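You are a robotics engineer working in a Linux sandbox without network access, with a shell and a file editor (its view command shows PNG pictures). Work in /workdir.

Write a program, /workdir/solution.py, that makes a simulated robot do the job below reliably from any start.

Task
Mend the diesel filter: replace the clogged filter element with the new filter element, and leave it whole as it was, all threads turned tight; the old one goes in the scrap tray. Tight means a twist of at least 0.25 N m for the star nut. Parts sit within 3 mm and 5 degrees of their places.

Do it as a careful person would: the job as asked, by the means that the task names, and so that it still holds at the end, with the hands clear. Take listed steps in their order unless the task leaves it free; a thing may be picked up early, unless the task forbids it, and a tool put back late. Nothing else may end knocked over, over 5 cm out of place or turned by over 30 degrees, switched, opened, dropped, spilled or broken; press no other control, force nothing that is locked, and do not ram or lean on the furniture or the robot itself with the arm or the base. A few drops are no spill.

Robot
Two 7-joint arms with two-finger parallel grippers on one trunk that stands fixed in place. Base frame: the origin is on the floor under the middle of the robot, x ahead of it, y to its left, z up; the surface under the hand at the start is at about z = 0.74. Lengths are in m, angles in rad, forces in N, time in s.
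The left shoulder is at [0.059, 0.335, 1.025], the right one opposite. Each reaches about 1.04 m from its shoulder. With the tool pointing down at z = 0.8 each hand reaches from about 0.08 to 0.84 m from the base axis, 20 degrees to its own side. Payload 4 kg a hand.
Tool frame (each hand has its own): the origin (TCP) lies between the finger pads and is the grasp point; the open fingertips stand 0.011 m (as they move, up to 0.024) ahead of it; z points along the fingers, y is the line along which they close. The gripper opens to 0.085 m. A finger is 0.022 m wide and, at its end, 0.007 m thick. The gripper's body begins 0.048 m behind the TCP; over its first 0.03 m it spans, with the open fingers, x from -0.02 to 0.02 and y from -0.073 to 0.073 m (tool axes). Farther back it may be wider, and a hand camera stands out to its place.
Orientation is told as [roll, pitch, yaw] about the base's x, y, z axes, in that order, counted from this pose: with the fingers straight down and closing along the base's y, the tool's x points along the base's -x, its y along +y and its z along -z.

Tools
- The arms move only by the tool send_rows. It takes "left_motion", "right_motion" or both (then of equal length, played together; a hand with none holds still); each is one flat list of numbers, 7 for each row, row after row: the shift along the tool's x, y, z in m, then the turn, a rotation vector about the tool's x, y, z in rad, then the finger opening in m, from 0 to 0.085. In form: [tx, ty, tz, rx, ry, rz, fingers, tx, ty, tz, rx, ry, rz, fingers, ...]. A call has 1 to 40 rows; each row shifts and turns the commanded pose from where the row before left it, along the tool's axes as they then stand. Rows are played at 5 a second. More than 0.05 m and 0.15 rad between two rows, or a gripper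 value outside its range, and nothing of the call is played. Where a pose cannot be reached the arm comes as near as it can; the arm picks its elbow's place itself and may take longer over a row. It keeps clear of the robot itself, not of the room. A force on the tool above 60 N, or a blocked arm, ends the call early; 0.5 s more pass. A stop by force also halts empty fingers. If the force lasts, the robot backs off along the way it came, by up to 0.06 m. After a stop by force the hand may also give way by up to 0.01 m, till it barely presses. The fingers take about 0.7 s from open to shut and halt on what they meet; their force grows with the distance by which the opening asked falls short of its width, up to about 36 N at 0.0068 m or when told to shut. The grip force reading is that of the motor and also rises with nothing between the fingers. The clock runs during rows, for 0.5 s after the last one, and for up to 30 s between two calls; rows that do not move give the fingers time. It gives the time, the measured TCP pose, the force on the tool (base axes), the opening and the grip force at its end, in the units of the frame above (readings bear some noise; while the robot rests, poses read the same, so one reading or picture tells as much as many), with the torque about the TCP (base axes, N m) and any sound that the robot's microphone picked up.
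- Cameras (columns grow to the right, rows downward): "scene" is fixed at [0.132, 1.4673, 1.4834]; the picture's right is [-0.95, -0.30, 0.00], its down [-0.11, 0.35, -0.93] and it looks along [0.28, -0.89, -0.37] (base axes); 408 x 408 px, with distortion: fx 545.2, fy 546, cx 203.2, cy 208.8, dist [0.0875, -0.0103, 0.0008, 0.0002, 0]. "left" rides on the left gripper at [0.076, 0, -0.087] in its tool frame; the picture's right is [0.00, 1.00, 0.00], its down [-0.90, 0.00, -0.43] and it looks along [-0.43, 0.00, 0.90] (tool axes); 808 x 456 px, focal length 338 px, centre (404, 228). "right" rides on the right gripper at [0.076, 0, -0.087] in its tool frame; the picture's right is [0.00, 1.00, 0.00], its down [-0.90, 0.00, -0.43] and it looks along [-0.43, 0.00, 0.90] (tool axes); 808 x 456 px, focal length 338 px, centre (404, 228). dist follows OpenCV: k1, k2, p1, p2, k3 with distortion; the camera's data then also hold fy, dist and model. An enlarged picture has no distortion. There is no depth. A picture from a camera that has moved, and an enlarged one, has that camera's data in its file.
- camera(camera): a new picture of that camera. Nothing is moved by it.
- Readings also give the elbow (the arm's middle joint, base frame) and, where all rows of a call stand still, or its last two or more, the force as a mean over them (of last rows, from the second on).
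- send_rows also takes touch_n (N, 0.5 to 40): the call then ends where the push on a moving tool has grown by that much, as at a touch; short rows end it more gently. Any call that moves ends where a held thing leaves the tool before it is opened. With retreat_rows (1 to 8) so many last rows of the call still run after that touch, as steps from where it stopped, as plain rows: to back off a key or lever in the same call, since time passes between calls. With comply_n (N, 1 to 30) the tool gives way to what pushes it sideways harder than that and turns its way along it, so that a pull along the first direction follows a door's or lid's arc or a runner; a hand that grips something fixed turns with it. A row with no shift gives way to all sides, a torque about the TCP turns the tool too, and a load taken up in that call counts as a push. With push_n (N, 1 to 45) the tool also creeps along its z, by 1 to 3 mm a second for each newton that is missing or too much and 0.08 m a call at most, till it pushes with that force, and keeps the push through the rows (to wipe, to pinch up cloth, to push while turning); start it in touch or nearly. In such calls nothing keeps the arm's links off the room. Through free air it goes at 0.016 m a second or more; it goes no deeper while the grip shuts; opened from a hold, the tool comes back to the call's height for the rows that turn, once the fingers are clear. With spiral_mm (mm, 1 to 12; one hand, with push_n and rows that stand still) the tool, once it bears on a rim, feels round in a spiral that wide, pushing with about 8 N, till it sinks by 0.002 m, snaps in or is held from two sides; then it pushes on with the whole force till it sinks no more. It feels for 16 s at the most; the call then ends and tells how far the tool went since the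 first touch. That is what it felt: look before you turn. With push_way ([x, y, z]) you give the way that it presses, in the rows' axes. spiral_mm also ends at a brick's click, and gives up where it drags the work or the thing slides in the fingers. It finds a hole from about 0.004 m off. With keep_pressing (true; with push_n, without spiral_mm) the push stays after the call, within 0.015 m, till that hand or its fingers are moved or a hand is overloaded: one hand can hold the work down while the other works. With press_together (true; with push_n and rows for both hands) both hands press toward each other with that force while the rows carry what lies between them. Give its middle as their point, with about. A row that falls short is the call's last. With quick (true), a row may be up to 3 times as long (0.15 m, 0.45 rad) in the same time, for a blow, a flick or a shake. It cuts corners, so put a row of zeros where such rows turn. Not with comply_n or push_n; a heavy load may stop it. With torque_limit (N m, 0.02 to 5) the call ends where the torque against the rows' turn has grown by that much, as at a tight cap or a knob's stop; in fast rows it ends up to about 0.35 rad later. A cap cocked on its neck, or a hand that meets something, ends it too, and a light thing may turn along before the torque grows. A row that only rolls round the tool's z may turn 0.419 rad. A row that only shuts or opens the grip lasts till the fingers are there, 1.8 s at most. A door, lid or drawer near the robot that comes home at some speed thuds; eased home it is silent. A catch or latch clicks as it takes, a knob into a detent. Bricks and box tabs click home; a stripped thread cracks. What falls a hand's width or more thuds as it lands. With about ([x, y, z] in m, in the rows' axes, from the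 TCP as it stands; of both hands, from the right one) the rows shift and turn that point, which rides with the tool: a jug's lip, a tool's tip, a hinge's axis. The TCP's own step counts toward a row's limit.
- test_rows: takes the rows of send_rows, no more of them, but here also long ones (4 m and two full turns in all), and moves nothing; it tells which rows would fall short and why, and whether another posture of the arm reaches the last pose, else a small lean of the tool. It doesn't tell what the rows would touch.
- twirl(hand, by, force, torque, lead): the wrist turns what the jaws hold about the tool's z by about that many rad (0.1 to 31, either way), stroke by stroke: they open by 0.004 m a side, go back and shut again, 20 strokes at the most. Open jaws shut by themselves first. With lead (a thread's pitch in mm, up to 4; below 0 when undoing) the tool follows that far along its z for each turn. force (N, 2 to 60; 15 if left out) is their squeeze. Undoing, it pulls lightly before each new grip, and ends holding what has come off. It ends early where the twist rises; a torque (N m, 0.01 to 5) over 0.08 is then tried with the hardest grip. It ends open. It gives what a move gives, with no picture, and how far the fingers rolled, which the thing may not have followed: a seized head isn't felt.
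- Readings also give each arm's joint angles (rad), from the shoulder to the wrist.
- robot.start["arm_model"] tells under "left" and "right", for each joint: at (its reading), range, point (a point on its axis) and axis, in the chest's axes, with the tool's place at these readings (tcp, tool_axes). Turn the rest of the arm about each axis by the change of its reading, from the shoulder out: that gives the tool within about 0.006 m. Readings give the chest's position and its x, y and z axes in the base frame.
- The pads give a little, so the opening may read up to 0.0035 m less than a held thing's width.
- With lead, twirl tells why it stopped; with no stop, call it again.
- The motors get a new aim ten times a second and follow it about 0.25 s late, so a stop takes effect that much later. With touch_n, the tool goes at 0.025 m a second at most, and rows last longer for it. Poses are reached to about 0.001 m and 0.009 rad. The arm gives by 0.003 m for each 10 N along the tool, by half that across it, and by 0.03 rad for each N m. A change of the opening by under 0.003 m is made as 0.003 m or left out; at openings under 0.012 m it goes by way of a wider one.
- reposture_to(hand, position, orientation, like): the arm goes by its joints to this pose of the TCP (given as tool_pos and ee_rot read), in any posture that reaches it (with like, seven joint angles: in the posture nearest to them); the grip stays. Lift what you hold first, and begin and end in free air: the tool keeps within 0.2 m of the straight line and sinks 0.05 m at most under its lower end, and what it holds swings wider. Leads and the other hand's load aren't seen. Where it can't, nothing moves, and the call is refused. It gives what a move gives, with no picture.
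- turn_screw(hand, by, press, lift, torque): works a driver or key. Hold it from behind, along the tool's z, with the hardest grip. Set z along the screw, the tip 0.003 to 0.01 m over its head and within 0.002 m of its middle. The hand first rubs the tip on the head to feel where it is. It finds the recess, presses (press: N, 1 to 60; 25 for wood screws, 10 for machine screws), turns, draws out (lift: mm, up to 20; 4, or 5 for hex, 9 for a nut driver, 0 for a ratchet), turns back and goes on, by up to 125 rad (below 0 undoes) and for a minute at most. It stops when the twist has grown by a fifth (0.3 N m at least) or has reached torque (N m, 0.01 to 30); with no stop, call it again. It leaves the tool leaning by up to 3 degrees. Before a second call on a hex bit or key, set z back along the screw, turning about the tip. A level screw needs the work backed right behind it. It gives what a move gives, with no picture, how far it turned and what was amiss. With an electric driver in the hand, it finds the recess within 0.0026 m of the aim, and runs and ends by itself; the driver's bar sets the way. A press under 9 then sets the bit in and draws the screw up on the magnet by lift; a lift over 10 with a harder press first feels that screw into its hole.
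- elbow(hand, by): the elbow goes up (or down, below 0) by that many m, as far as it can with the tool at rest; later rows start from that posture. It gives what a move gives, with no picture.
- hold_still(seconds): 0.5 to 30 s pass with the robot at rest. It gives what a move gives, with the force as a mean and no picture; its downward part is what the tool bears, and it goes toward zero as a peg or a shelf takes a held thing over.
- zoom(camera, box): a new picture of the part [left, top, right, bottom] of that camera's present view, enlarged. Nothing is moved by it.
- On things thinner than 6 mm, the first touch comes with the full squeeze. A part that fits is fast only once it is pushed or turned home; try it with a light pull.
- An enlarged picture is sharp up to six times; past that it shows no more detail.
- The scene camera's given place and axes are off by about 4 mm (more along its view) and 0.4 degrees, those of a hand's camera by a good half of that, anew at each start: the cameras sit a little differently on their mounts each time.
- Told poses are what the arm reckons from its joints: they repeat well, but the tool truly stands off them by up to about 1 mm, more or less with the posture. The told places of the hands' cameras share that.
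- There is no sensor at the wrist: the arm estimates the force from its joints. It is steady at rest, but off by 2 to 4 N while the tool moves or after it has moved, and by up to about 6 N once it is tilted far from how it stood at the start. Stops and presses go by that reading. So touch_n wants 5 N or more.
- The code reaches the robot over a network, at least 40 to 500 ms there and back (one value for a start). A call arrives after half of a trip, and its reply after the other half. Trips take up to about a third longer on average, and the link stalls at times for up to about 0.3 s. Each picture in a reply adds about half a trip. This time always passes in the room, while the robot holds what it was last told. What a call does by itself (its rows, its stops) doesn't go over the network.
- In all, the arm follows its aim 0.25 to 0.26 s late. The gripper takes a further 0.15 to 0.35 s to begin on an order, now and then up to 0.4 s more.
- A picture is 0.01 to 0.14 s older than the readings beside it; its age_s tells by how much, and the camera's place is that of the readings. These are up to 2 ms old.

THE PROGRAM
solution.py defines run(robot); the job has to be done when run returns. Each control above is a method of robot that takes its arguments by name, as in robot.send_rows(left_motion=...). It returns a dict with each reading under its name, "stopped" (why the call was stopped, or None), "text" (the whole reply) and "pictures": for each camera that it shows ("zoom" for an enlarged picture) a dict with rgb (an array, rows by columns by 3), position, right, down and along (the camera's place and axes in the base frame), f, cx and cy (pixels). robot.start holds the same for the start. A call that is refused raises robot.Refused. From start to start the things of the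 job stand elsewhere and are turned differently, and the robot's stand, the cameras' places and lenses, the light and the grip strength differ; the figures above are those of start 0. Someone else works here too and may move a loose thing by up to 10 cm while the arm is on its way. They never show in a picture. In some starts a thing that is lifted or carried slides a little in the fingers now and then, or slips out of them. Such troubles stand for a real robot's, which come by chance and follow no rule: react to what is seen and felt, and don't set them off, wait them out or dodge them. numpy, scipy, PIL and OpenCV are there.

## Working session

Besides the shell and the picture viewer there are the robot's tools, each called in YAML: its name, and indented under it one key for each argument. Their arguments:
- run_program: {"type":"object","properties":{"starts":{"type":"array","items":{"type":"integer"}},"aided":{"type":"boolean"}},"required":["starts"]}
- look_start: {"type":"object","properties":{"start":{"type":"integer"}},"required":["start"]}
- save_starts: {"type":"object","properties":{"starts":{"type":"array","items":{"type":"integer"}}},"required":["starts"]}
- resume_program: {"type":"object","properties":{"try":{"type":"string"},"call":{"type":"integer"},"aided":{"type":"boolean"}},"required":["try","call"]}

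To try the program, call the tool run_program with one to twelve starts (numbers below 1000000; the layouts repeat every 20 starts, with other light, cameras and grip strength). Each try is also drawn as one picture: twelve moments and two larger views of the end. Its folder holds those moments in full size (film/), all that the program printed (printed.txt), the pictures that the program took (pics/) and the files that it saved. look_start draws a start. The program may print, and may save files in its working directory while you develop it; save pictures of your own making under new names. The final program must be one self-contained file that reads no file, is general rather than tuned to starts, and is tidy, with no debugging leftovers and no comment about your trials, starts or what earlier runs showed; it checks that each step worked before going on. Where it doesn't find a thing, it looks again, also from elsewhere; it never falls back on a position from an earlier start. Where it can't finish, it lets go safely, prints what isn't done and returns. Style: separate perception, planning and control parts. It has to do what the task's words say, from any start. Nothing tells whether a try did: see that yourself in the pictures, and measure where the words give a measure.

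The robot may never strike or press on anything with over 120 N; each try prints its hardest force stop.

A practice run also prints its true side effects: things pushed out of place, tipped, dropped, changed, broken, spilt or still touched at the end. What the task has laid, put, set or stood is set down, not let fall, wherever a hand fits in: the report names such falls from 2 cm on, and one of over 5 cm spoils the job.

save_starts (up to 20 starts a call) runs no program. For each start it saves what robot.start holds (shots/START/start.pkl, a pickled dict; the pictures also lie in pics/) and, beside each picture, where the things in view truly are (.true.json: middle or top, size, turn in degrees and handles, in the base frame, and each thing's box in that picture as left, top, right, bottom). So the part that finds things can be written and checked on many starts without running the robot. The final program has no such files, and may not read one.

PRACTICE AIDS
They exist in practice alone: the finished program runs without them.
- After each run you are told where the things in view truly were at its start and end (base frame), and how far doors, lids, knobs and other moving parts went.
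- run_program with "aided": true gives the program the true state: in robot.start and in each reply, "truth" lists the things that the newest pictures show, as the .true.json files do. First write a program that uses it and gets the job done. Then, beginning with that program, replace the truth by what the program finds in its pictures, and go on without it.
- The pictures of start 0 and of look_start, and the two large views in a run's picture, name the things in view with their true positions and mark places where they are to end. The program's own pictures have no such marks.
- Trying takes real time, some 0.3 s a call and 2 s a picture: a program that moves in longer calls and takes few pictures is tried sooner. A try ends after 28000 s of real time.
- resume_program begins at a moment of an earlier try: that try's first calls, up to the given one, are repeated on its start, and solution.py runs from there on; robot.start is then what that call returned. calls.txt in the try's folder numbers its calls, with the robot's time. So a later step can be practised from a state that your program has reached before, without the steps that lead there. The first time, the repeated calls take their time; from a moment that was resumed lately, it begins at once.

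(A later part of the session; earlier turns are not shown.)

```bash
cd /workdir; for R in $(ls -d runs/011*); do echo == $R $(grep -c touch $R/log.txt); grep -B3 -A4 'MOVED\|LOST\|TIPPED\|Traceback' $R/log.txt | sed 's/ e [-0-9. ]* r .* F / F /; s/ j7.*//' | cut -c1-110; done
```

```text
== runs/011_start1 2
[above] 50.2/159 p 0.335 0.2207 0.8801 F -3.0 0.7 -3.2 Mz -0.15 w 0.0852
[at] 53.3/165 p 0.3358 0.2203 0.8364 F -0.2 0.0 -2.7 Mz 0.18 w 0.0852
      ['left hand out of reach, approached as far as the arm can: row 3 (row 3: joint 4 at its end (1 is at th
Traceback (most recent call last):
  File "solution.py", line 93, in run
    try: job(robot)
         ~~~^^^^^^^
  File "solution.py", line 115, in job
== runs/011_start10 4
== runs/011_start11 4
== runs/011_start15 2
[above] 58.1/155 p 0.3349 0.2205 0.8795 F 1.4 1.5 0.1 Mz -0.11 w 0.0848
[at] 64.9/168 p 0.336 0.2183 0.8278 F 3.5 1.0 1.9 Mz 0.12 w 0.0848
      ['left hand out of reach, approached as far as the arm can: row 4 (row 4: joint 4 at its end (1 is at th
Traceback (most recent call last):
  File "solution.py", line 93, in run
    try: job(robot)
         ~~~^^^^^^^
  File "solution.py", line 115, in job
== runs/011_start16 4
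== runs/011_start17 2
[above] 50.6/138 p 0.3348 0.2703 0.8796 F -2.4 1.5 -0.9 Mz -0.14 w 0.0851
[at] 52.3/142 p 0.3352 0.2707 0.868 F -2.2 0.9 -1.0 Mz 0.03 w 0.0851
      ['left hand out of reach, approached as far as the arm can: row 1 (row 1: joint 4 at its end (1 is at th
Traceback (most recent call last):
  File "solution.py", line 93, in run
    try: job(robot)
         ~~~^^^^^^^
  File "solution.py", line 115, in job
== runs/011_start18 2
[over] 52.9/140 p 0.3855 0.2692 0.9851 F 1.5 -0.2 -0.1 Mz 0.08 w 0.0848
[above] 55.7/146 p 0.3856 0.2702 0.8801 F 0.0 -1.7 2.0 Mz 0.07 w 0.0848
    T new filter element [0.317, 0.251, 0.78] 152.0 0 [0.74, 0.82]
MOVED
[above] 58.1/151 p 0.3175 0.2511 0.8805 F -0.5 -1.5 1.8 Mz -0.02 w 0.0848
[at] 63.9/161 p 0.3188 0.249 0.8406 F -0.1 -2.0 1.7 Mz 0.38 w 0.0848
      ['left hand out of reach, approached as far as the arm can: row 3 (row 3: joint 4 at its end (1 is at th
Traceback (most recent call last):
  File "solution.py", line 93, in run
    try: job(robot)
         ~~~^^^^^^^
  File "solution.py", line 115, in job
== runs/011_start2 2
[above] 47.9/143 p 0.3349 0.2201 0.8803 F 0.3 1.4 0.0 Mz 0.02 w 0.0852
[at] 51.2/150 p 0.336 0.2182 0.8337 F 0.3 1.6 0.0 Mz 0.1 w 0.0852
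      ['left hand out of reach, approached as far as the arm can: row 4 (row 4: joint 4 at its end (1 is at th
Traceback (most recent call last):
  File "solution.py", line 93, in run
    try: job(robot)
         ~~~^^^^^^^
  File "solution.py", line 115, in job
== runs/011_start3 2
[above] 50.0/142 p 0.3347 0.2197 0.8806 F -0.4 0.7 0.6 Mz -0.04 w 0.0851
[at] 56.7/154 p 0.3352 0.219 0.8308 F -0.9 -0.5 1.0 Mz 0.06 w 0.0851
      ['left hand out of reach, approached as far as the arm can: row 3 (row 3: joint 4 at its end (1 is at th
Traceback (most recent call last):
  File "solution.py", line 93, in run
    try: job(robot)
         ~~~^^^^^^^
  File "solution.py", line 115, in job
== runs/011_start4 3
[grip] 78.5/220 p 0.6848 0.2709 0.8319 F 0.8 0.8 0.7 Mz -0.16 w 0.0556
[lift1] 79.7/226 p 0.685 0.2709 0.86 F -1.3 -1.2 -0.2 Mz 0.1 w 0.0448
      ['stopped in row 2 (left hand): the held thing left the tool']
LOST
    T new filter element [0.686, 0.289, 0.792] 13.0 0 [0.752, 0.832]
[hold_still] 81.9/230 p 0.6852 0.2708 0.8601 F -1.9 -1.6 -0.4 Mz 0.06 w 0.0
[grip] 83.7/234 p 0.6852 0.2708 0.8601 F -1.8 -1.4 -0.5 Mz 0.06 w 0.0853
[] 85.3/238 p 0.6848 0.2708 1.0307 F -0.2 -0.2 -0.8 Mz -0.07 w 0.0853
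== runs/011_start6 2
[above] 56.3/160 p 0.3348 0.2198 0.8799 F -1.5 -1.5 1.4 Mz 0.28 w 0.0847
[at] 60.0/169 p 0.3354 0.2191 0.837 F -1.0 -1.0 0.6 Mz 0.12 w 0.0847
      ['left hand out of reach, approached as far as the arm can: row 3 (row 3: joint 4 at its end (1 is at th
Traceback (most recent call last):
  File "solution.py", line 93, in run
    try: job(robot)
         ~~~^^^^^^^
  File "solution.py", line 115, in job
== runs/011_start8 2
[above] 47.8/134 p 0.335 0.2711 0.8801 F 0.7 1.6 2.2 Mz -0.15 w 0.0853
[at] 49.5/139 p 0.3357 0.2705 0.8699 F 0.9 1.8 0.4 Mz -0.26 w 0.0853
      ['left hand out of reach, approached as far as the arm can: row 1 (row 1: joint 4 at its end (1 is at th
Traceback (most recent call last):
  File "solution.py", line 93, in run
    try: job(robot)
         ~~~^^^^^^^
  File "solution.py", line 115, in job
```

```bash
cd /workdir; ls; ls dev runs shots data; cat dev/base.py
```

```text
data
dev
pics
runs
shots
solution.py
start0
tab.py
data:
006
007

dev:
base.py
e1.py
e2.py
e3.py
e4.py
e5.py
e6.py
e7.py
mock0.py
mont.py
sh.py

runs:
002_start5
003_start5
004_start5
005_start5
006_start5
007_start5
008_start0
008_start1
008_start13
008_start14
008_start3
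008_start4
008_start7
008_start9
009_start13
009_start4
009_start7
009_start9
010_start0
010_start12
010_start14
010_start3
011_start1
011_start10
011_start11
011_start15
011_start16
011_start17
011_start18
011_start2
011_start3
011_start4
011_start6
011_start8

shots:
0
1
10
11
12
13
14
15
16
17
18
19
2
3
4
5
6
7
8
9
import numpy as np, pickle, json, time
from scipy.spatial.transform import Rotation as Rot
R0=np.diag([-1.,1.,-1.]); UP=np.array([0,0,1.])
_T0=time.time(); _LOG=open('log.txt','w')
def log(*a): print(*a,file=_LOG,flush=True)
def rpy2R(r): return Rot.from_euler('xyz',r).as_matrix()@R0
def down(yaw=0.,pitch=0.,roll=0.): return rpy2R([roll,pitch,yaw])
class Arm:
    def __init__(s,robot,name):
        s.r=robot; s.n=name; s.last=robot.start; s.sync(); s.w=min(0.085,s.last[name+'_width'])
        if s.last[name+'_gripper_force']>5: s.w=0.
    @property
    def pos(s): return np.array(s.last[s.n+'_tool_pos'])
    @property
    def rot(s): return rpy2R(s.last[s.n+'_ee_rot'])
    @property
    def F(s): return np.array(s.last[s.n+'_ft_force'])
    @property
    def j7(s): return s.last[s.n+'_joint angles'][-1]
    @property
    def width(s): return s.last[s.n+'_width']
    def sync(s): s.p=s.pos; s.R=s.rot
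    def show(s,tag):
        d=s.last;n=s.n
        f=lambda v:' '.join(str(x) for x in v)
        e=(s.pos-s.p)*1e3
        log(f"[{tag}] {d['time']}/{time.time()-_T0:.0f} p {f(d[n+'_tool_pos'])} e {e[0]:.1f} {e[1]:.1f} {e[2]:.1f} r {f(d[n+'_ee_rot'])} F {f(d[n+'_ft_force'])} Mz {d[n+'_moment'][2]} w {d[n+'_width']} j7 {s.j7}")
        ex=[l.split('; the commanded')[0] for l in d['text'].split('\n') if not l.startswith(('time','left_','right_','chest','left joints','right joints'))]
        if ex: log('     ',ex)
    def az(s,p): return np.arctan2(p[1]-(0.335 if s.n=='left' else -0.335),p[0]-0.059)
    @property
    def yaw(s):
        y=np.arctan2(-s.R[0,1],s.R[1,1])
        g=s.az(s.p)+(np.pi-s.j7)*(1 if s.n=='left' else -1)
        return y+2*np.pi*np.round((g-y)/2/np.pi)
    def rows(s,p,yaw,tilt,w,step=0.03,rstep=0.12):
        y0=s.yaw; Rz=lambda a:Rot.from_rotvec([0,0,a]).as_matrix()
        T0=Rz(-y0)@s.R; T1=T0 if tilt is None else down(0,-tilt)
        yaw=y0 if yaw is None else yaw
        rv=Rot.from_matrix(T0.T@T1).as_rotvec(); dp=p-s.p
        n=max(1,int(np.ceil(np.linalg.norm(dp)/step)),int(np.ceil((np.linalg.norm(rv)+abs(yaw-y0))/rstep)))
        out=[];Rc=s.R.copy()
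        for i in range(1,n+1):
            Rn=Rz(y0+(yaw-y0)*i/n)@T0@Rot.from_rotvec(rv*i/n).as_matrix()
            out.append(list(Rc.T@dp/n)+list(Rot.from_matrix(Rc.T@Rn).as_rotvec())+[w]); Rc=Rn
        return out
    def send(s,rows,tag='',**kw):
        for i in range(0,len(rows),40):
            part=rows[i:i+40]
            s.last=s.r.send_rows(**{s.n+'_motion':[float(x) for r in part for x in r]},**kw)
            a=np.array(kw.get('about',[0,0,0.]))
            for r in part:
                q=s.p+s.R@a+s.R@np.array(r[:3]); s.R=s.R@Rot.from_rotvec(r[3:6]).as_matrix(); s.p=q-s.R@a; s.w=r[6]
            if s.last['stopped'] or 'out of reach' in s.last['text'] or 'push_n' in kw or 'comply_n' in kw:
                s.sync(); break
        s.show(tag)
        if 'out of reach' in s.last['text']: raise RuntimeError('reach')
        return s.last
    def go(s,p=None,yaw=None,tilt=None,w=None,step=0.04,rstep=0.14,tag='',still=0,**kw):
        p=s.p if p is None else np.array(p,float); w=s.w if w is None else w
        return s.send(s.rows(p,yaw,tilt,w,step,rstep)+[[0]*6+[w]]*still,tag,**kw)
    def grip(s,w,tag='grip'): return s.send([[0]*6+[w]],tag)
    def fine(s,p,yaw=None,tilt=None,n=1):
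        p=np.array(p,float)
        s.go(p,yaw,tilt,tag='fine0',step=0.02)
        for i in range(n):
            e=p-s.pos
            if np.linalg.norm(e[:2])<0.0005: break
            s.go(s.p+0.6*e,tag='fine')
    def rel(s,d,**kw): return s.go(s.p+np.array(d),**kw)
    def call(s,fn,tag='',**kw):
        s.last=getattr(s.r,fn)(**kw); s.sync(); s.show(tag or fn); return s.last
TR={}
def ptruth(d):
    for t in d.get('truth',[]):
        v=(t.get('centre',t.get('top')),t['yaw'],t.get('tilt'),t.get('foot_top_z'))
        if TR.get(t['name'])!=v and not any(k in t['name'] for k in ('board','leaflet','filter scrap')): log('    T',t['name'],*v)
        TR[t['name']]=v
    return d
def where(name): return np.array(TR[name][0])
import cv2
_N=[0]
def shot(A,tag,box=None,cam=None):
    cam=cam or A.n
    d=A.r.zoom(camera=cam,box=box) if box else A.r.camera(camera=cam)
    ptruth(d); p=dict(list(d['pictures'].values())[0])
    p['png']=cv2.imencode('.png',p.pop('rgb'))[1].tobytes()
    p.update(tag=tag,truth=d.get('truth'),tcp=A.pos,R=A.rot,width=A.width,cam=cam)
    _N[0]+=1; pickle.dump(p,open(f'shot{_N[0]:03d}_{tag}.pkl','wb'))
    return d

def run(robot):
    try: job(robot)
    except Exception:
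        import traceback; log(traceback.format_exc())
```

```bash
cd /workdir; cat dev/e7.py; cat dev/mock0.py; cat dev/sh.py
```

```text
Z2=[202,114,606,342]; Z15=[135,125,673,428]
def job(robot):
    L=Arm(robot,'left'); Rr=Arm(robot,'right'); ptruth(robot.start)
    c=where('filter dome')*[1,1,0]
    for n,z in (('pressure plate',0.864),('clogged filter element',0.818),('diesel filter bowl',0.834)): TR.setdefault(n,(list(c+[0,0,z]),0,0,0))
    q=np.array([0.28,c[1]-0.42,1.15])
    Rr.go(q,Rr.yaw+Rr.az(q)-Rr.az(Rr.p)-np.sign(Rr.j7)*0.5,0,tag='away')
    shot(Rr,'rest')
    Y=L.az(c)+0.9
    ys=[4.5,2.5,0.5] if L.yaw>3 else [0.5,2.5,4.5]
    for y in ys:
        L.go(c+[0,0,0.985],y,0,tag='view',still=1); shot(L,'calib',Z2)
    def chk(d):
        if d['stopped'] and 'left the tool' in d['stopped']:
            shot(L,'lost'); shot(L,'lost',cam='scene'); L.call('hold_still',seconds=1.5)
            L.go(L.p*[1,1,0]+[0,0,1.0],w=0.085); shot(L,'lost'); shot(Rr,'lost')
            raise RuntimeError('lost')
    def fxy():
        return where('diesel filter bowl')*[1,1,0]
    def approach(name,ztcp,w,yaw,tilt=0,off=0.06):
        for i in range(3):
            e=where(name)
            if i==0: L.go([e[0],e[1],max(L.p[2],0.97)],yaw,tilt,w=w,tag='over'); shot(L,'over')
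            L.go([e[0],e[1],ztcp+off],tag='above'); shot(L,'above',Z2)
            if np.linalg.norm(where(name)-e)<0.003: break
            L.rel([0,0,0.1]); shot(L,'moved')
        return e*[1,1,0]
    def pick(name,ztcp,w,yaw,zup,tilt=0,dy=0.):
        e=approach(name,ztcp,w,yaw,tilt)
        L.go(e+[0,0,ztcp]+L.R[:,1]*dy,step=0.015,tag='at'); L.grip(0)
        chk(L.go(L.p*[1,1,0]+[0,0,zup],step=0.02,tag='lift')); shot(L,'held',Z15)
    def put(q,ztcp,w,yaw,tilt=None):
        chk(L.go([q[0],q[1],L.p[2] if tilt is None else 0.9],yaw,tag='carry'))
        chk(L.go([q[0],q[1],ztcp+0.015],tag='down')); shot(L,'held',Z15)
        L.go([q[0],q[1],ztcp-0.02],step=0.003,touch_n=6,tag='touch')
        L.grip(w); L.rel([0,0,0.07],tag='up'); shot(L,'placed',Z2); L.go(L.p*[1,1,0]+[0,0,0.97],tag='up')
    def thread(name,zabove,zseat,yaw,spiral_to):
        f=fxy(); chk(L.go(f+[0,0,zabove+0.01],yaw,tag='carry')); shot(L,'align',Z15); shot(L,'alignfull')
        f=fxy(); off=(where(name)-L.pos)*[1,1,0]; log('offset',off)
        if not 0.0015<np.linalg.norm(off)<0.03: off*=0
        L.fine(f-off+[0,0,zabove])
        d=L.go(L.p*[1,1,0]+[0,0,spiral_to],step=0.003,touch_n=5,tag='enter'); shot(L,'enter',Z15)
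        if d['stopped'] and L.pos[2]>spiral_to+0.002 and name!='star nut':
            L.send([[0]*6+[0]]*2,'spiral',push_n=8,spiral_mm=4); shot(L,'spiral',Z15)
        if name!='star nut':
            d=L.go(L.p*[1,1,0]+[0,0,zseat-0.006],step=0.005,touch_n=6,tag='seat'); shot(L,'seat',Z15)
    # nut
    L.go(c+[0,0,0.96],0.,0,w=0.06,tag='above')
    L.go(c+[0,-0.0013,0.936],step=0.01,tag='at'); L.grip(0.)
    A=[0,0.0013,0]; a=2*np.pi/15
    for k in range(11):
        chk(L.send([[0,0,0,0,0,-a,0]]*6+[[0,0,-0.0005,0,0,0,0]]+[[0,0,0,0,0,-a,0]]*6+[[0,0,-0.0005,0,0,0,0]],'undo',about=A))
        if k>=6:
            p=L.p.copy(); d=L.rel([0,0,0.006],step=0.0015,touch_n=5,tag='pull')
            if not d['stopped']: break
            L.p[:2]=p[:2]; L.go(p,tag='relax')
        L.send([[0,0,0,0,0,0,0.056]]+[[0,0,0,0,0,a,0.056]]*12+[[0]*7],'back',about=A)
    chk(L.rel([0,0,0.02],tag='lift')); shot(L,'held',Z15)
    en=where('new filter element')
    spots=[np.array(v) for v in [(c[0]+0.07,c[1]+0.15,0.752),(c[0]+0.07,c[1]+0.25,0.752),(c[0]+0.07,c[1]+0.35,0.752),(c[0]-0.2,c[1]+0.12,0.74),(c[0]-0.2,c[1]+0.26,0.74),(c[0]-0.2,c[1]-0.02,0.74)] if np.hypot(v[0]-en[0],v[1]-en[1])>0.11]
    sn,sp,sd=spots[0],spots[-1],spots[-2]
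    put(sn,sn[2]+0.030,0.06,np.pi)
    pick('filter dome',0.918,0.055,Y,1.025); put(sd,sd[2]+0.097,0.055,Y+0.3)
    pick('pressure plate',0.880,0.07,Y,0.95); put(sp,sp[2]+0.022,0.07,Y+0.3)
    # palm
    e=approach('clogged filter element',0.87,0.08,Y)
    L.go(e+[0,0,0.885],tag='at'); L.go(e+[0,0,0.846],step=0.003,touch_n=5,tag='palm'); shot(L,'palm',cam='scene')
    L.go(e+[0,0,0.93],tag='up')
    yt=L.az(c)+0.5
    L.go(e+[0,0,0.93],yt,0.55,tag='tilt'); shot(L,'tilted')
    L.go(e+[0,0,0.88],tag='at');L.go(e+[0,0,0.853],step=0.005,touch_n=6,tag='at'); L.grip(0)
    chk(L.go(L.p*[1,1,0]+[0,0,1.003],step=0.02,tag='lift')); shot(L,'held')
    t=where('filter scrap')
    chk(L.go(c+[-0.02,-0.1,1.003],yt-0.1,tag='carry')); shot(L,'tray')
    chk(L.go([t[0]-0.02,t[1]+0.02,0.88],L.az(t)+0.5,tag='carry')); shot(L,'tray')
    L.go([t[0]-0.02,t[1]+0.02,0.845],tag='down'); L.rel([0,0,-0.03],step=0.003,touch_n=6,tag='touch'); L.grip(0.08)
    L.go(L.p-0.06*L.R[:,2],tag='back'); shot(L,'scrapped')
    L.go(c+[-0.02,-0.1,0.99],yt,tag='back'); L.go(c+[0,0,0.98],Y,0,tag='back'); shot(L,'bowl',Z2)
    pick('new filter element',0.837,0.08,1.0,1.015); thread('new filter element',1.008,0.863,Y,0.99)
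    L.grip(0.08); L.go(L.p*[1,1,0]+[0,0,0.97],tag='up'); shot(L,'done',Z2)
    pick('pressure plate',where('pressure plate')[2]+0.0155,0.07,Y+0.3,0.96); thread('pressure plate',0.945,0.880,Y,0.928)
    L.grip(0.07); L.go(L.p*[1,1,0]+[0,0,0.97],tag='up'); shot(L,'done',Z2)
    pick('filter dome',where('filter dome')[2]+0.055,0.055,Y+0.3,1.025); thread('filter dome',1.02,0.918,Y,0.945)
    L.grip(0.055); L.go(L.p*[1,1,0]+[0,0,0.97],tag='up'); shot(L,'done',Z2)
    pick('star nut',where('star nut')[2]+0.018,0.06,np.pi,0.96,dy=-0.0013); thread('star nut',0.952,0.936,5.3,0.938)
    a=2*np.pi/15; n=12
    for k in range(11):
        if k<6: d=L.send([[0,0,0,0,0,a,0]]*n,'do',about=A,push_n=6,torque_limit=0.3) if k<2 else L.send([[0,0,0,0,0,a,0]]*6+[[0,0,0.0005,0,0,0,0]]+[[0,0,0,0,0,a,0]]*6+[[0,0,0.0005,0,0,0,0]],'do',about=A,torque_limit=0.3)
        else: d=L.send([[0,0,0.00003,0,0,a*n/40,0]]*40,'slow',about=A,torque_limit=0.3)
        shot(L,'screw',Z2)
        if d['stopped']: break
        m=12
        L.send([[0,0,0,0,0,0,0.056]]+[[0,0,0,0,0,-a,0.056]]*m+[[0]*7],'back',about=A)
    for k in range(8):
        L.send([[0,0,0,0,0,0.04,0]]+[[0]*7]*2,'step',about=A); ptruth(robot.camera(camera='left'))
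        log(TR['diesel filter bowl'])
    L.grip(0.06); L.rel([0,0,0.06],still=2); shot(L,'end',Z2); shot(L,'end')
import pickle,json,glob,sys,os,runpy,numpy as np
from scipy.spatial.transform import Rotation as Rot
R0=np.diag([-1.,1,-1])
class M:
    def __init__(s,n):
        s.start=pickle.load(open(f'/workdir/shots/{n}/start.pkl','rb')); s.d=dict(s.start)
        s.start['truth']=s.d['truth']=sum([json.load(open(f))['things'] for f in glob.glob(f'/workdir/shots/{n}/pics/*.true.json')],[])
    def send_rows(s,**k):
        for h in ('left','right'):
            m=k.get(h+'_motion')
            if m is None: continue
            m=np.reshape(m,(-1,7)); assert len(m)<=40
            p=np.array(s.d[h+'_tool_pos']); R=Rot.from_euler('xyz',s.d[h+'_ee_rot']).as_matrix()@R0; j=list(s.d[h+'_joint angles']); sg=1 if h=='left' else -1
            az=lambda p:np.arctan2(p[1]-sg*.335,p[0]-.059)
            for r in m:
                assert np.linalg.norm(r[:3])<=.05 and (np.linalg.norm(r[3:6])<=.15 or (abs(r[5])<=.419 and not r[:5].any())),r
                a=az(p); y=np.arctan2(-R[0,1],R[1,1]); p=p+R@r[:3]; R=R@Rot.from_rotvec(r[3:6]).as_matrix()
                dy=(np.arctan2(-R[0,1],R[1,1])-y+np.pi)%(2*np.pi)-np.pi; j[-1]+=sg*(az(p)-a-dy)
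                D=np.linalg.norm(p-.31*R[:,2]-[.059,sg*.335,1.025])
                if D>.73 or abs(j[-1])>3.1: print('limit',h,p.round(3),round(D,3),round(j[-1],2))
            s.d=dict(s.d,**{h+'_tool_pos':list(p),h+'_ee_rot':list(Rot.from_matrix(R@R0).as_euler('xyz')),h+'_joint angles':j})
        return s.d
    def camera(s,**k): return dict(s.d,pictures={'a':dict(rgb=np.zeros((2,2,3),np.uint8))})
    zoom=camera
os.makedirs('/tmp/m',exist_ok=True); os.chdir('/tmp/m')
for n in sys.argv[1:]:
    print(n); runpy.run_path('/workdir/solution.py')['run'](M(int(n))); os.system('tail -2 log.txt | cut -c1-100')
import pickle,glob,sys,cv2,numpy as np
def load(f):
    p=pickle.load(open(f,'rb')); p['rgb']=cv2.imdecode(np.frombuffer(p['png'],np.uint8),1); p['file']=f; return p
def tile(ims,out,cols=3,w=606):
    ims=[cv2.resize(i,(w,int(w*456/808)),interpolation=cv2.INTER_AREA) for i in ims]
    while len(ims)%cols: ims.append(ims[0]*0)
    cv2.imwrite(out,np.vstack([np.hstack(ims[i:i+cols]) for i in range(0,len(ims),cols)])[:,:,::-1],[cv2.IMWRITE_JPEG_QUALITY,90])
def label(im,t): im=im.copy(); cv2.putText(im,t,(4,20),0,0.7,(255,255,0),2); return im
if __name__=='__main__':
    run=sys.argv[1]; fs=[glob.glob(f'runs/{run}/shot{int(n):03d}*')[0] for n in sys.argv[4:]]
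    tile([label(load(f)['rgb'],f.split('shot')[1][:-4]) for f in fs],'pics/m.jpg',int(sys.argv[2]),int(sys.argv[3]))
```

```bash
cd /workdir; ls runs/010_start0 | head -100; python dev/sh.py 010_start0 3 606 1 2 3 4 5 6 7 8 9 10 11 12; ls start0/pics; cat shots/0/pics/*scene*.true.json | head -60
```

```text
calls.txt
film
film.png
log.txt
pics
printed.txt
shot001_rest.pkl
shot002_calib.pkl
shot003_calib.pkl
shot004_calib.pkl
shot005_held.pkl
shot006_held.pkl
shot007_placed.pkl
shot008_over.pkl
shot009_above.pkl
shot010_held.pkl
shot011_held.pkl
shot012_placed.pkl
shot013_over.pkl
shot014_above.pkl
shot015_held.pkl
shot016_held.pkl
shot017_placed.pkl
shot018_over.pkl
shot019_above.pkl
shot020_palm.pkl
shot021_tilted.pkl
shot022_held.pkl
shot023_tray.pkl
shot024_tray.pkl
shot025_scrapped.pkl
shot026_bowl.pkl
shot027_over.pkl
shot028_above.pkl
shot029_held.pkl
shot030_align.pkl
shot031_alignfull.pkl
shot032_enter.pkl
shot033_seat.pkl
shot034_done.pkl
shot035_over.pkl
shot036_above.pkl
shot037_held.pkl
shot038_align.pkl
shot039_alignfull.pkl
shot040_enter.pkl
shot041_seat.pkl
shot042_done.pkl
shot043_over.pkl
shot044_above.pkl
shot045_held.pkl
shot046_align.pkl
shot047_alignfull.pkl
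shot048_enter.pkl
shot049_seat.pkl
shot050_done.pkl
shot051_over.pkl
shot052_above.pkl
shot053_held.pkl
shot054_align.pkl
shot055_alignfull.pkl
shot056_enter.pkl
shot057_screw.pkl
shot058_screw.pkl
shot059_screw.pkl
shot060_screw.pkl
shot061_screw.pkl
shot062_screw.pkl
shot063_screw.pkl
shot064_screw.pkl
shot065_end.pkl
shot066_end.pkl
solution.py
000_left.json
000_left.png
000_right.json
000_right.png
000_scene.json
000_scene.png
{"time_s": 0.0, "things": [{"name": "new filter element", "centre": [0.512, 0.211, 0.792], "size": [0.056, 0.056, 0.08], "yaw": 2.0, "tilt": 0, "foot_top_z": [0.752, 0.832], "box": [198, 245, 219, 281]}, {"name": "filter dome", "centre": [0.585, 0.07, 0.863], "size": [0.082, 0.082, 0.085], "yaw": -90.0, "tilt": 0, "foot_top_z": [0.821, 0.906], "box": [185, 202, 213, 234]}, {"name": "star nut", "centre": [0.585, 0.069, 0.918], "size": [0.04, 0.042, 0.025], "yaw": -90.0, "tilt": 0, "foot_top_z": [0.906, 0.931], "box": [192, 193, 206, 204]}, {"name": "filter scrap", "top": [0.585, -0.195, 0.756], "size": [0.144, 0.124], "yaw": -90.0}, {"name": "diesel filter bowl", "centre": [0.585, 0.07, 0.834], "size": [0.17, 0.12, 0.165], "yaw": -90.0, "tilt": 0, "foot_top_z": [0.752, 0.917], "box": [170, 228, 225, 264]}, {"name": "filter job board", "centre": [0.655, 0.07, 0.746], "size": [0.8, 0.32, 0.012], "yaw": -90.0, "tilt": 0, "foot_top_z": [0.74, 0.752], "box": [59, 197, 257, 335]}]}
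```

View /workdir/pics/m.jpg

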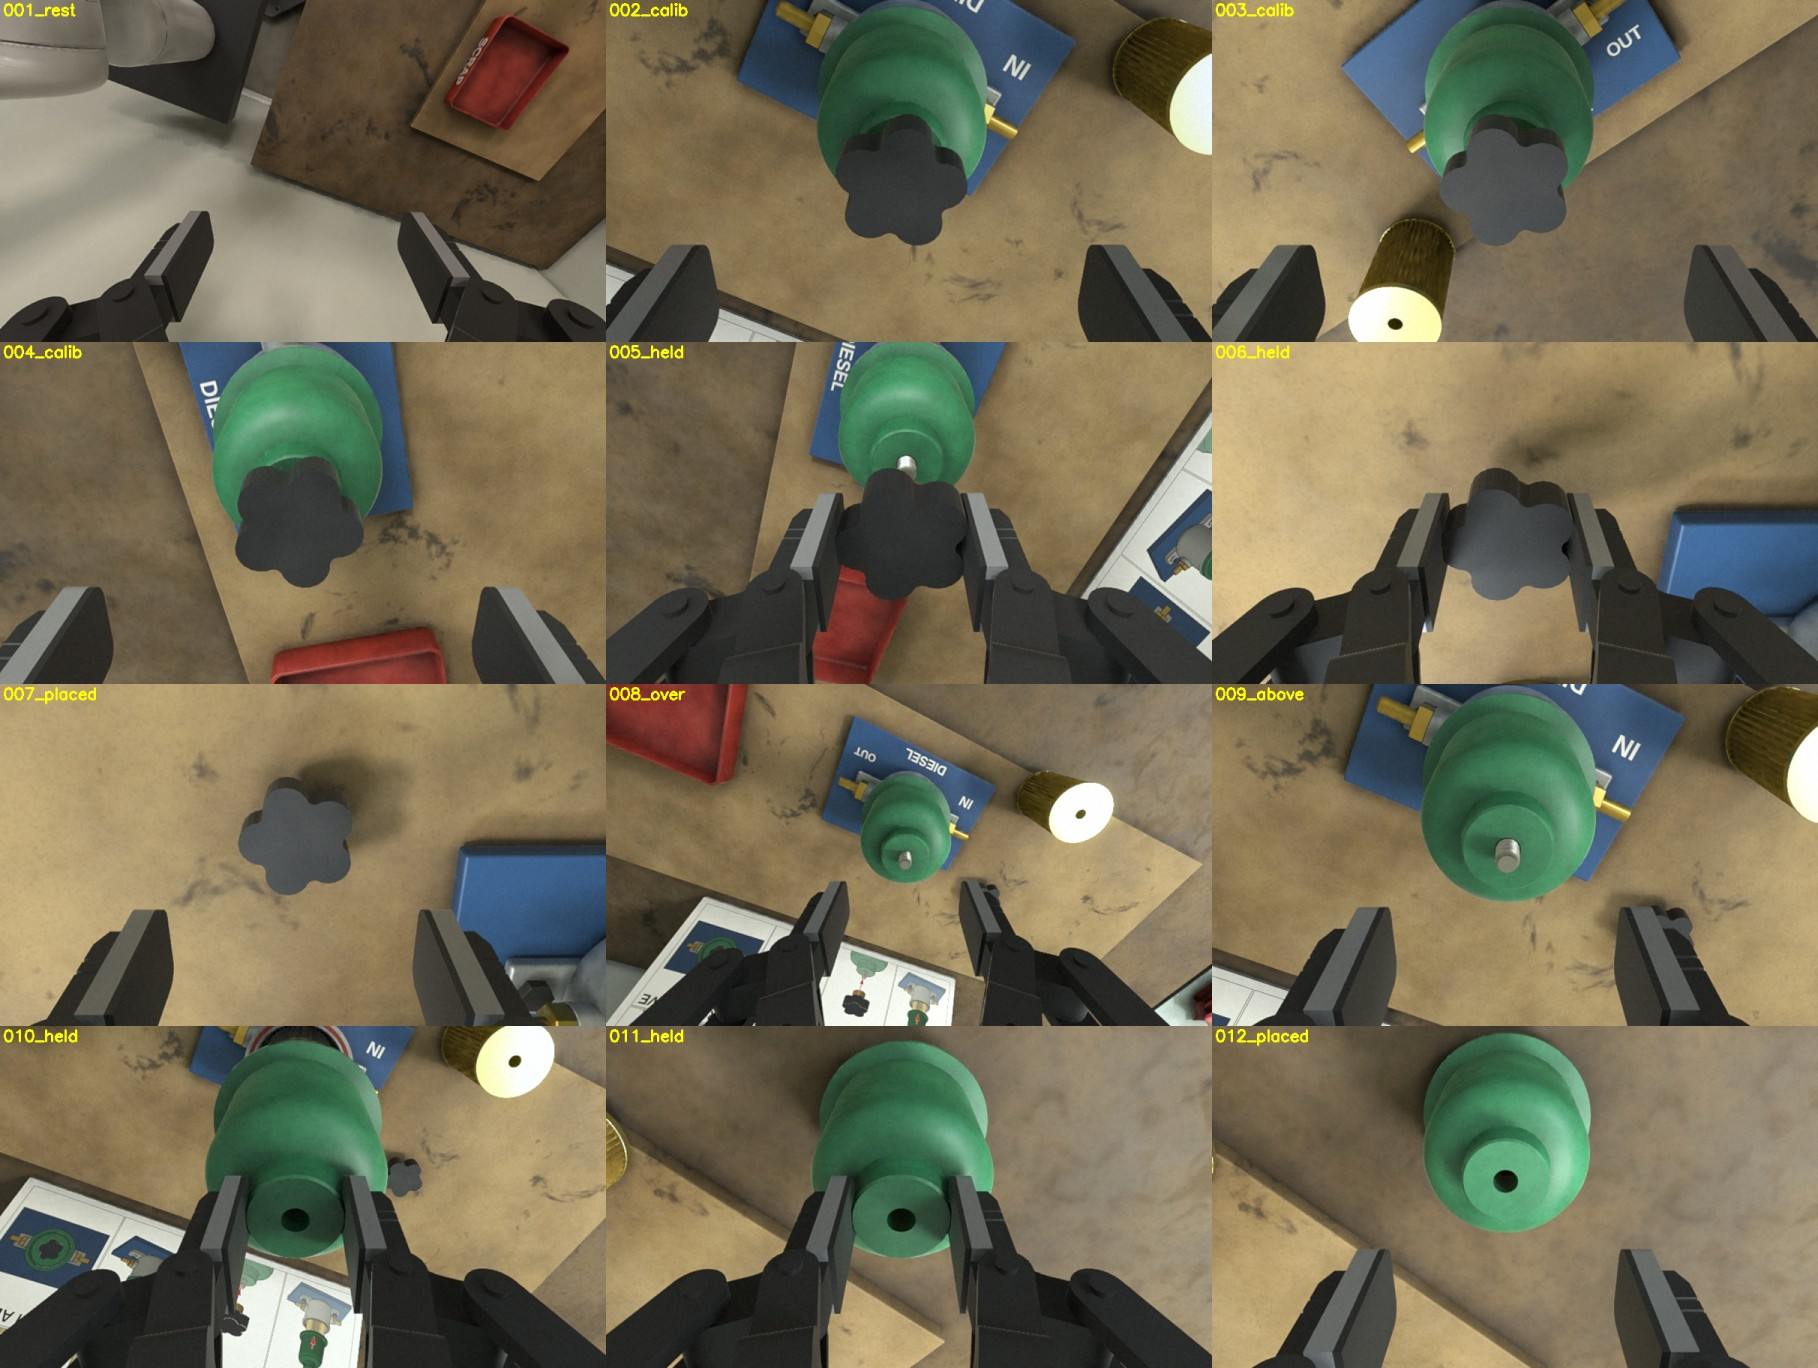

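```bash
cd /workdir; python dev/sh.py 010_start14 4 480 13 14 15 17 19 21 22 23 24 25 26 27 28 29 30 31 32 34 36 38 42 46 50 54
```

```text
(no output)
```

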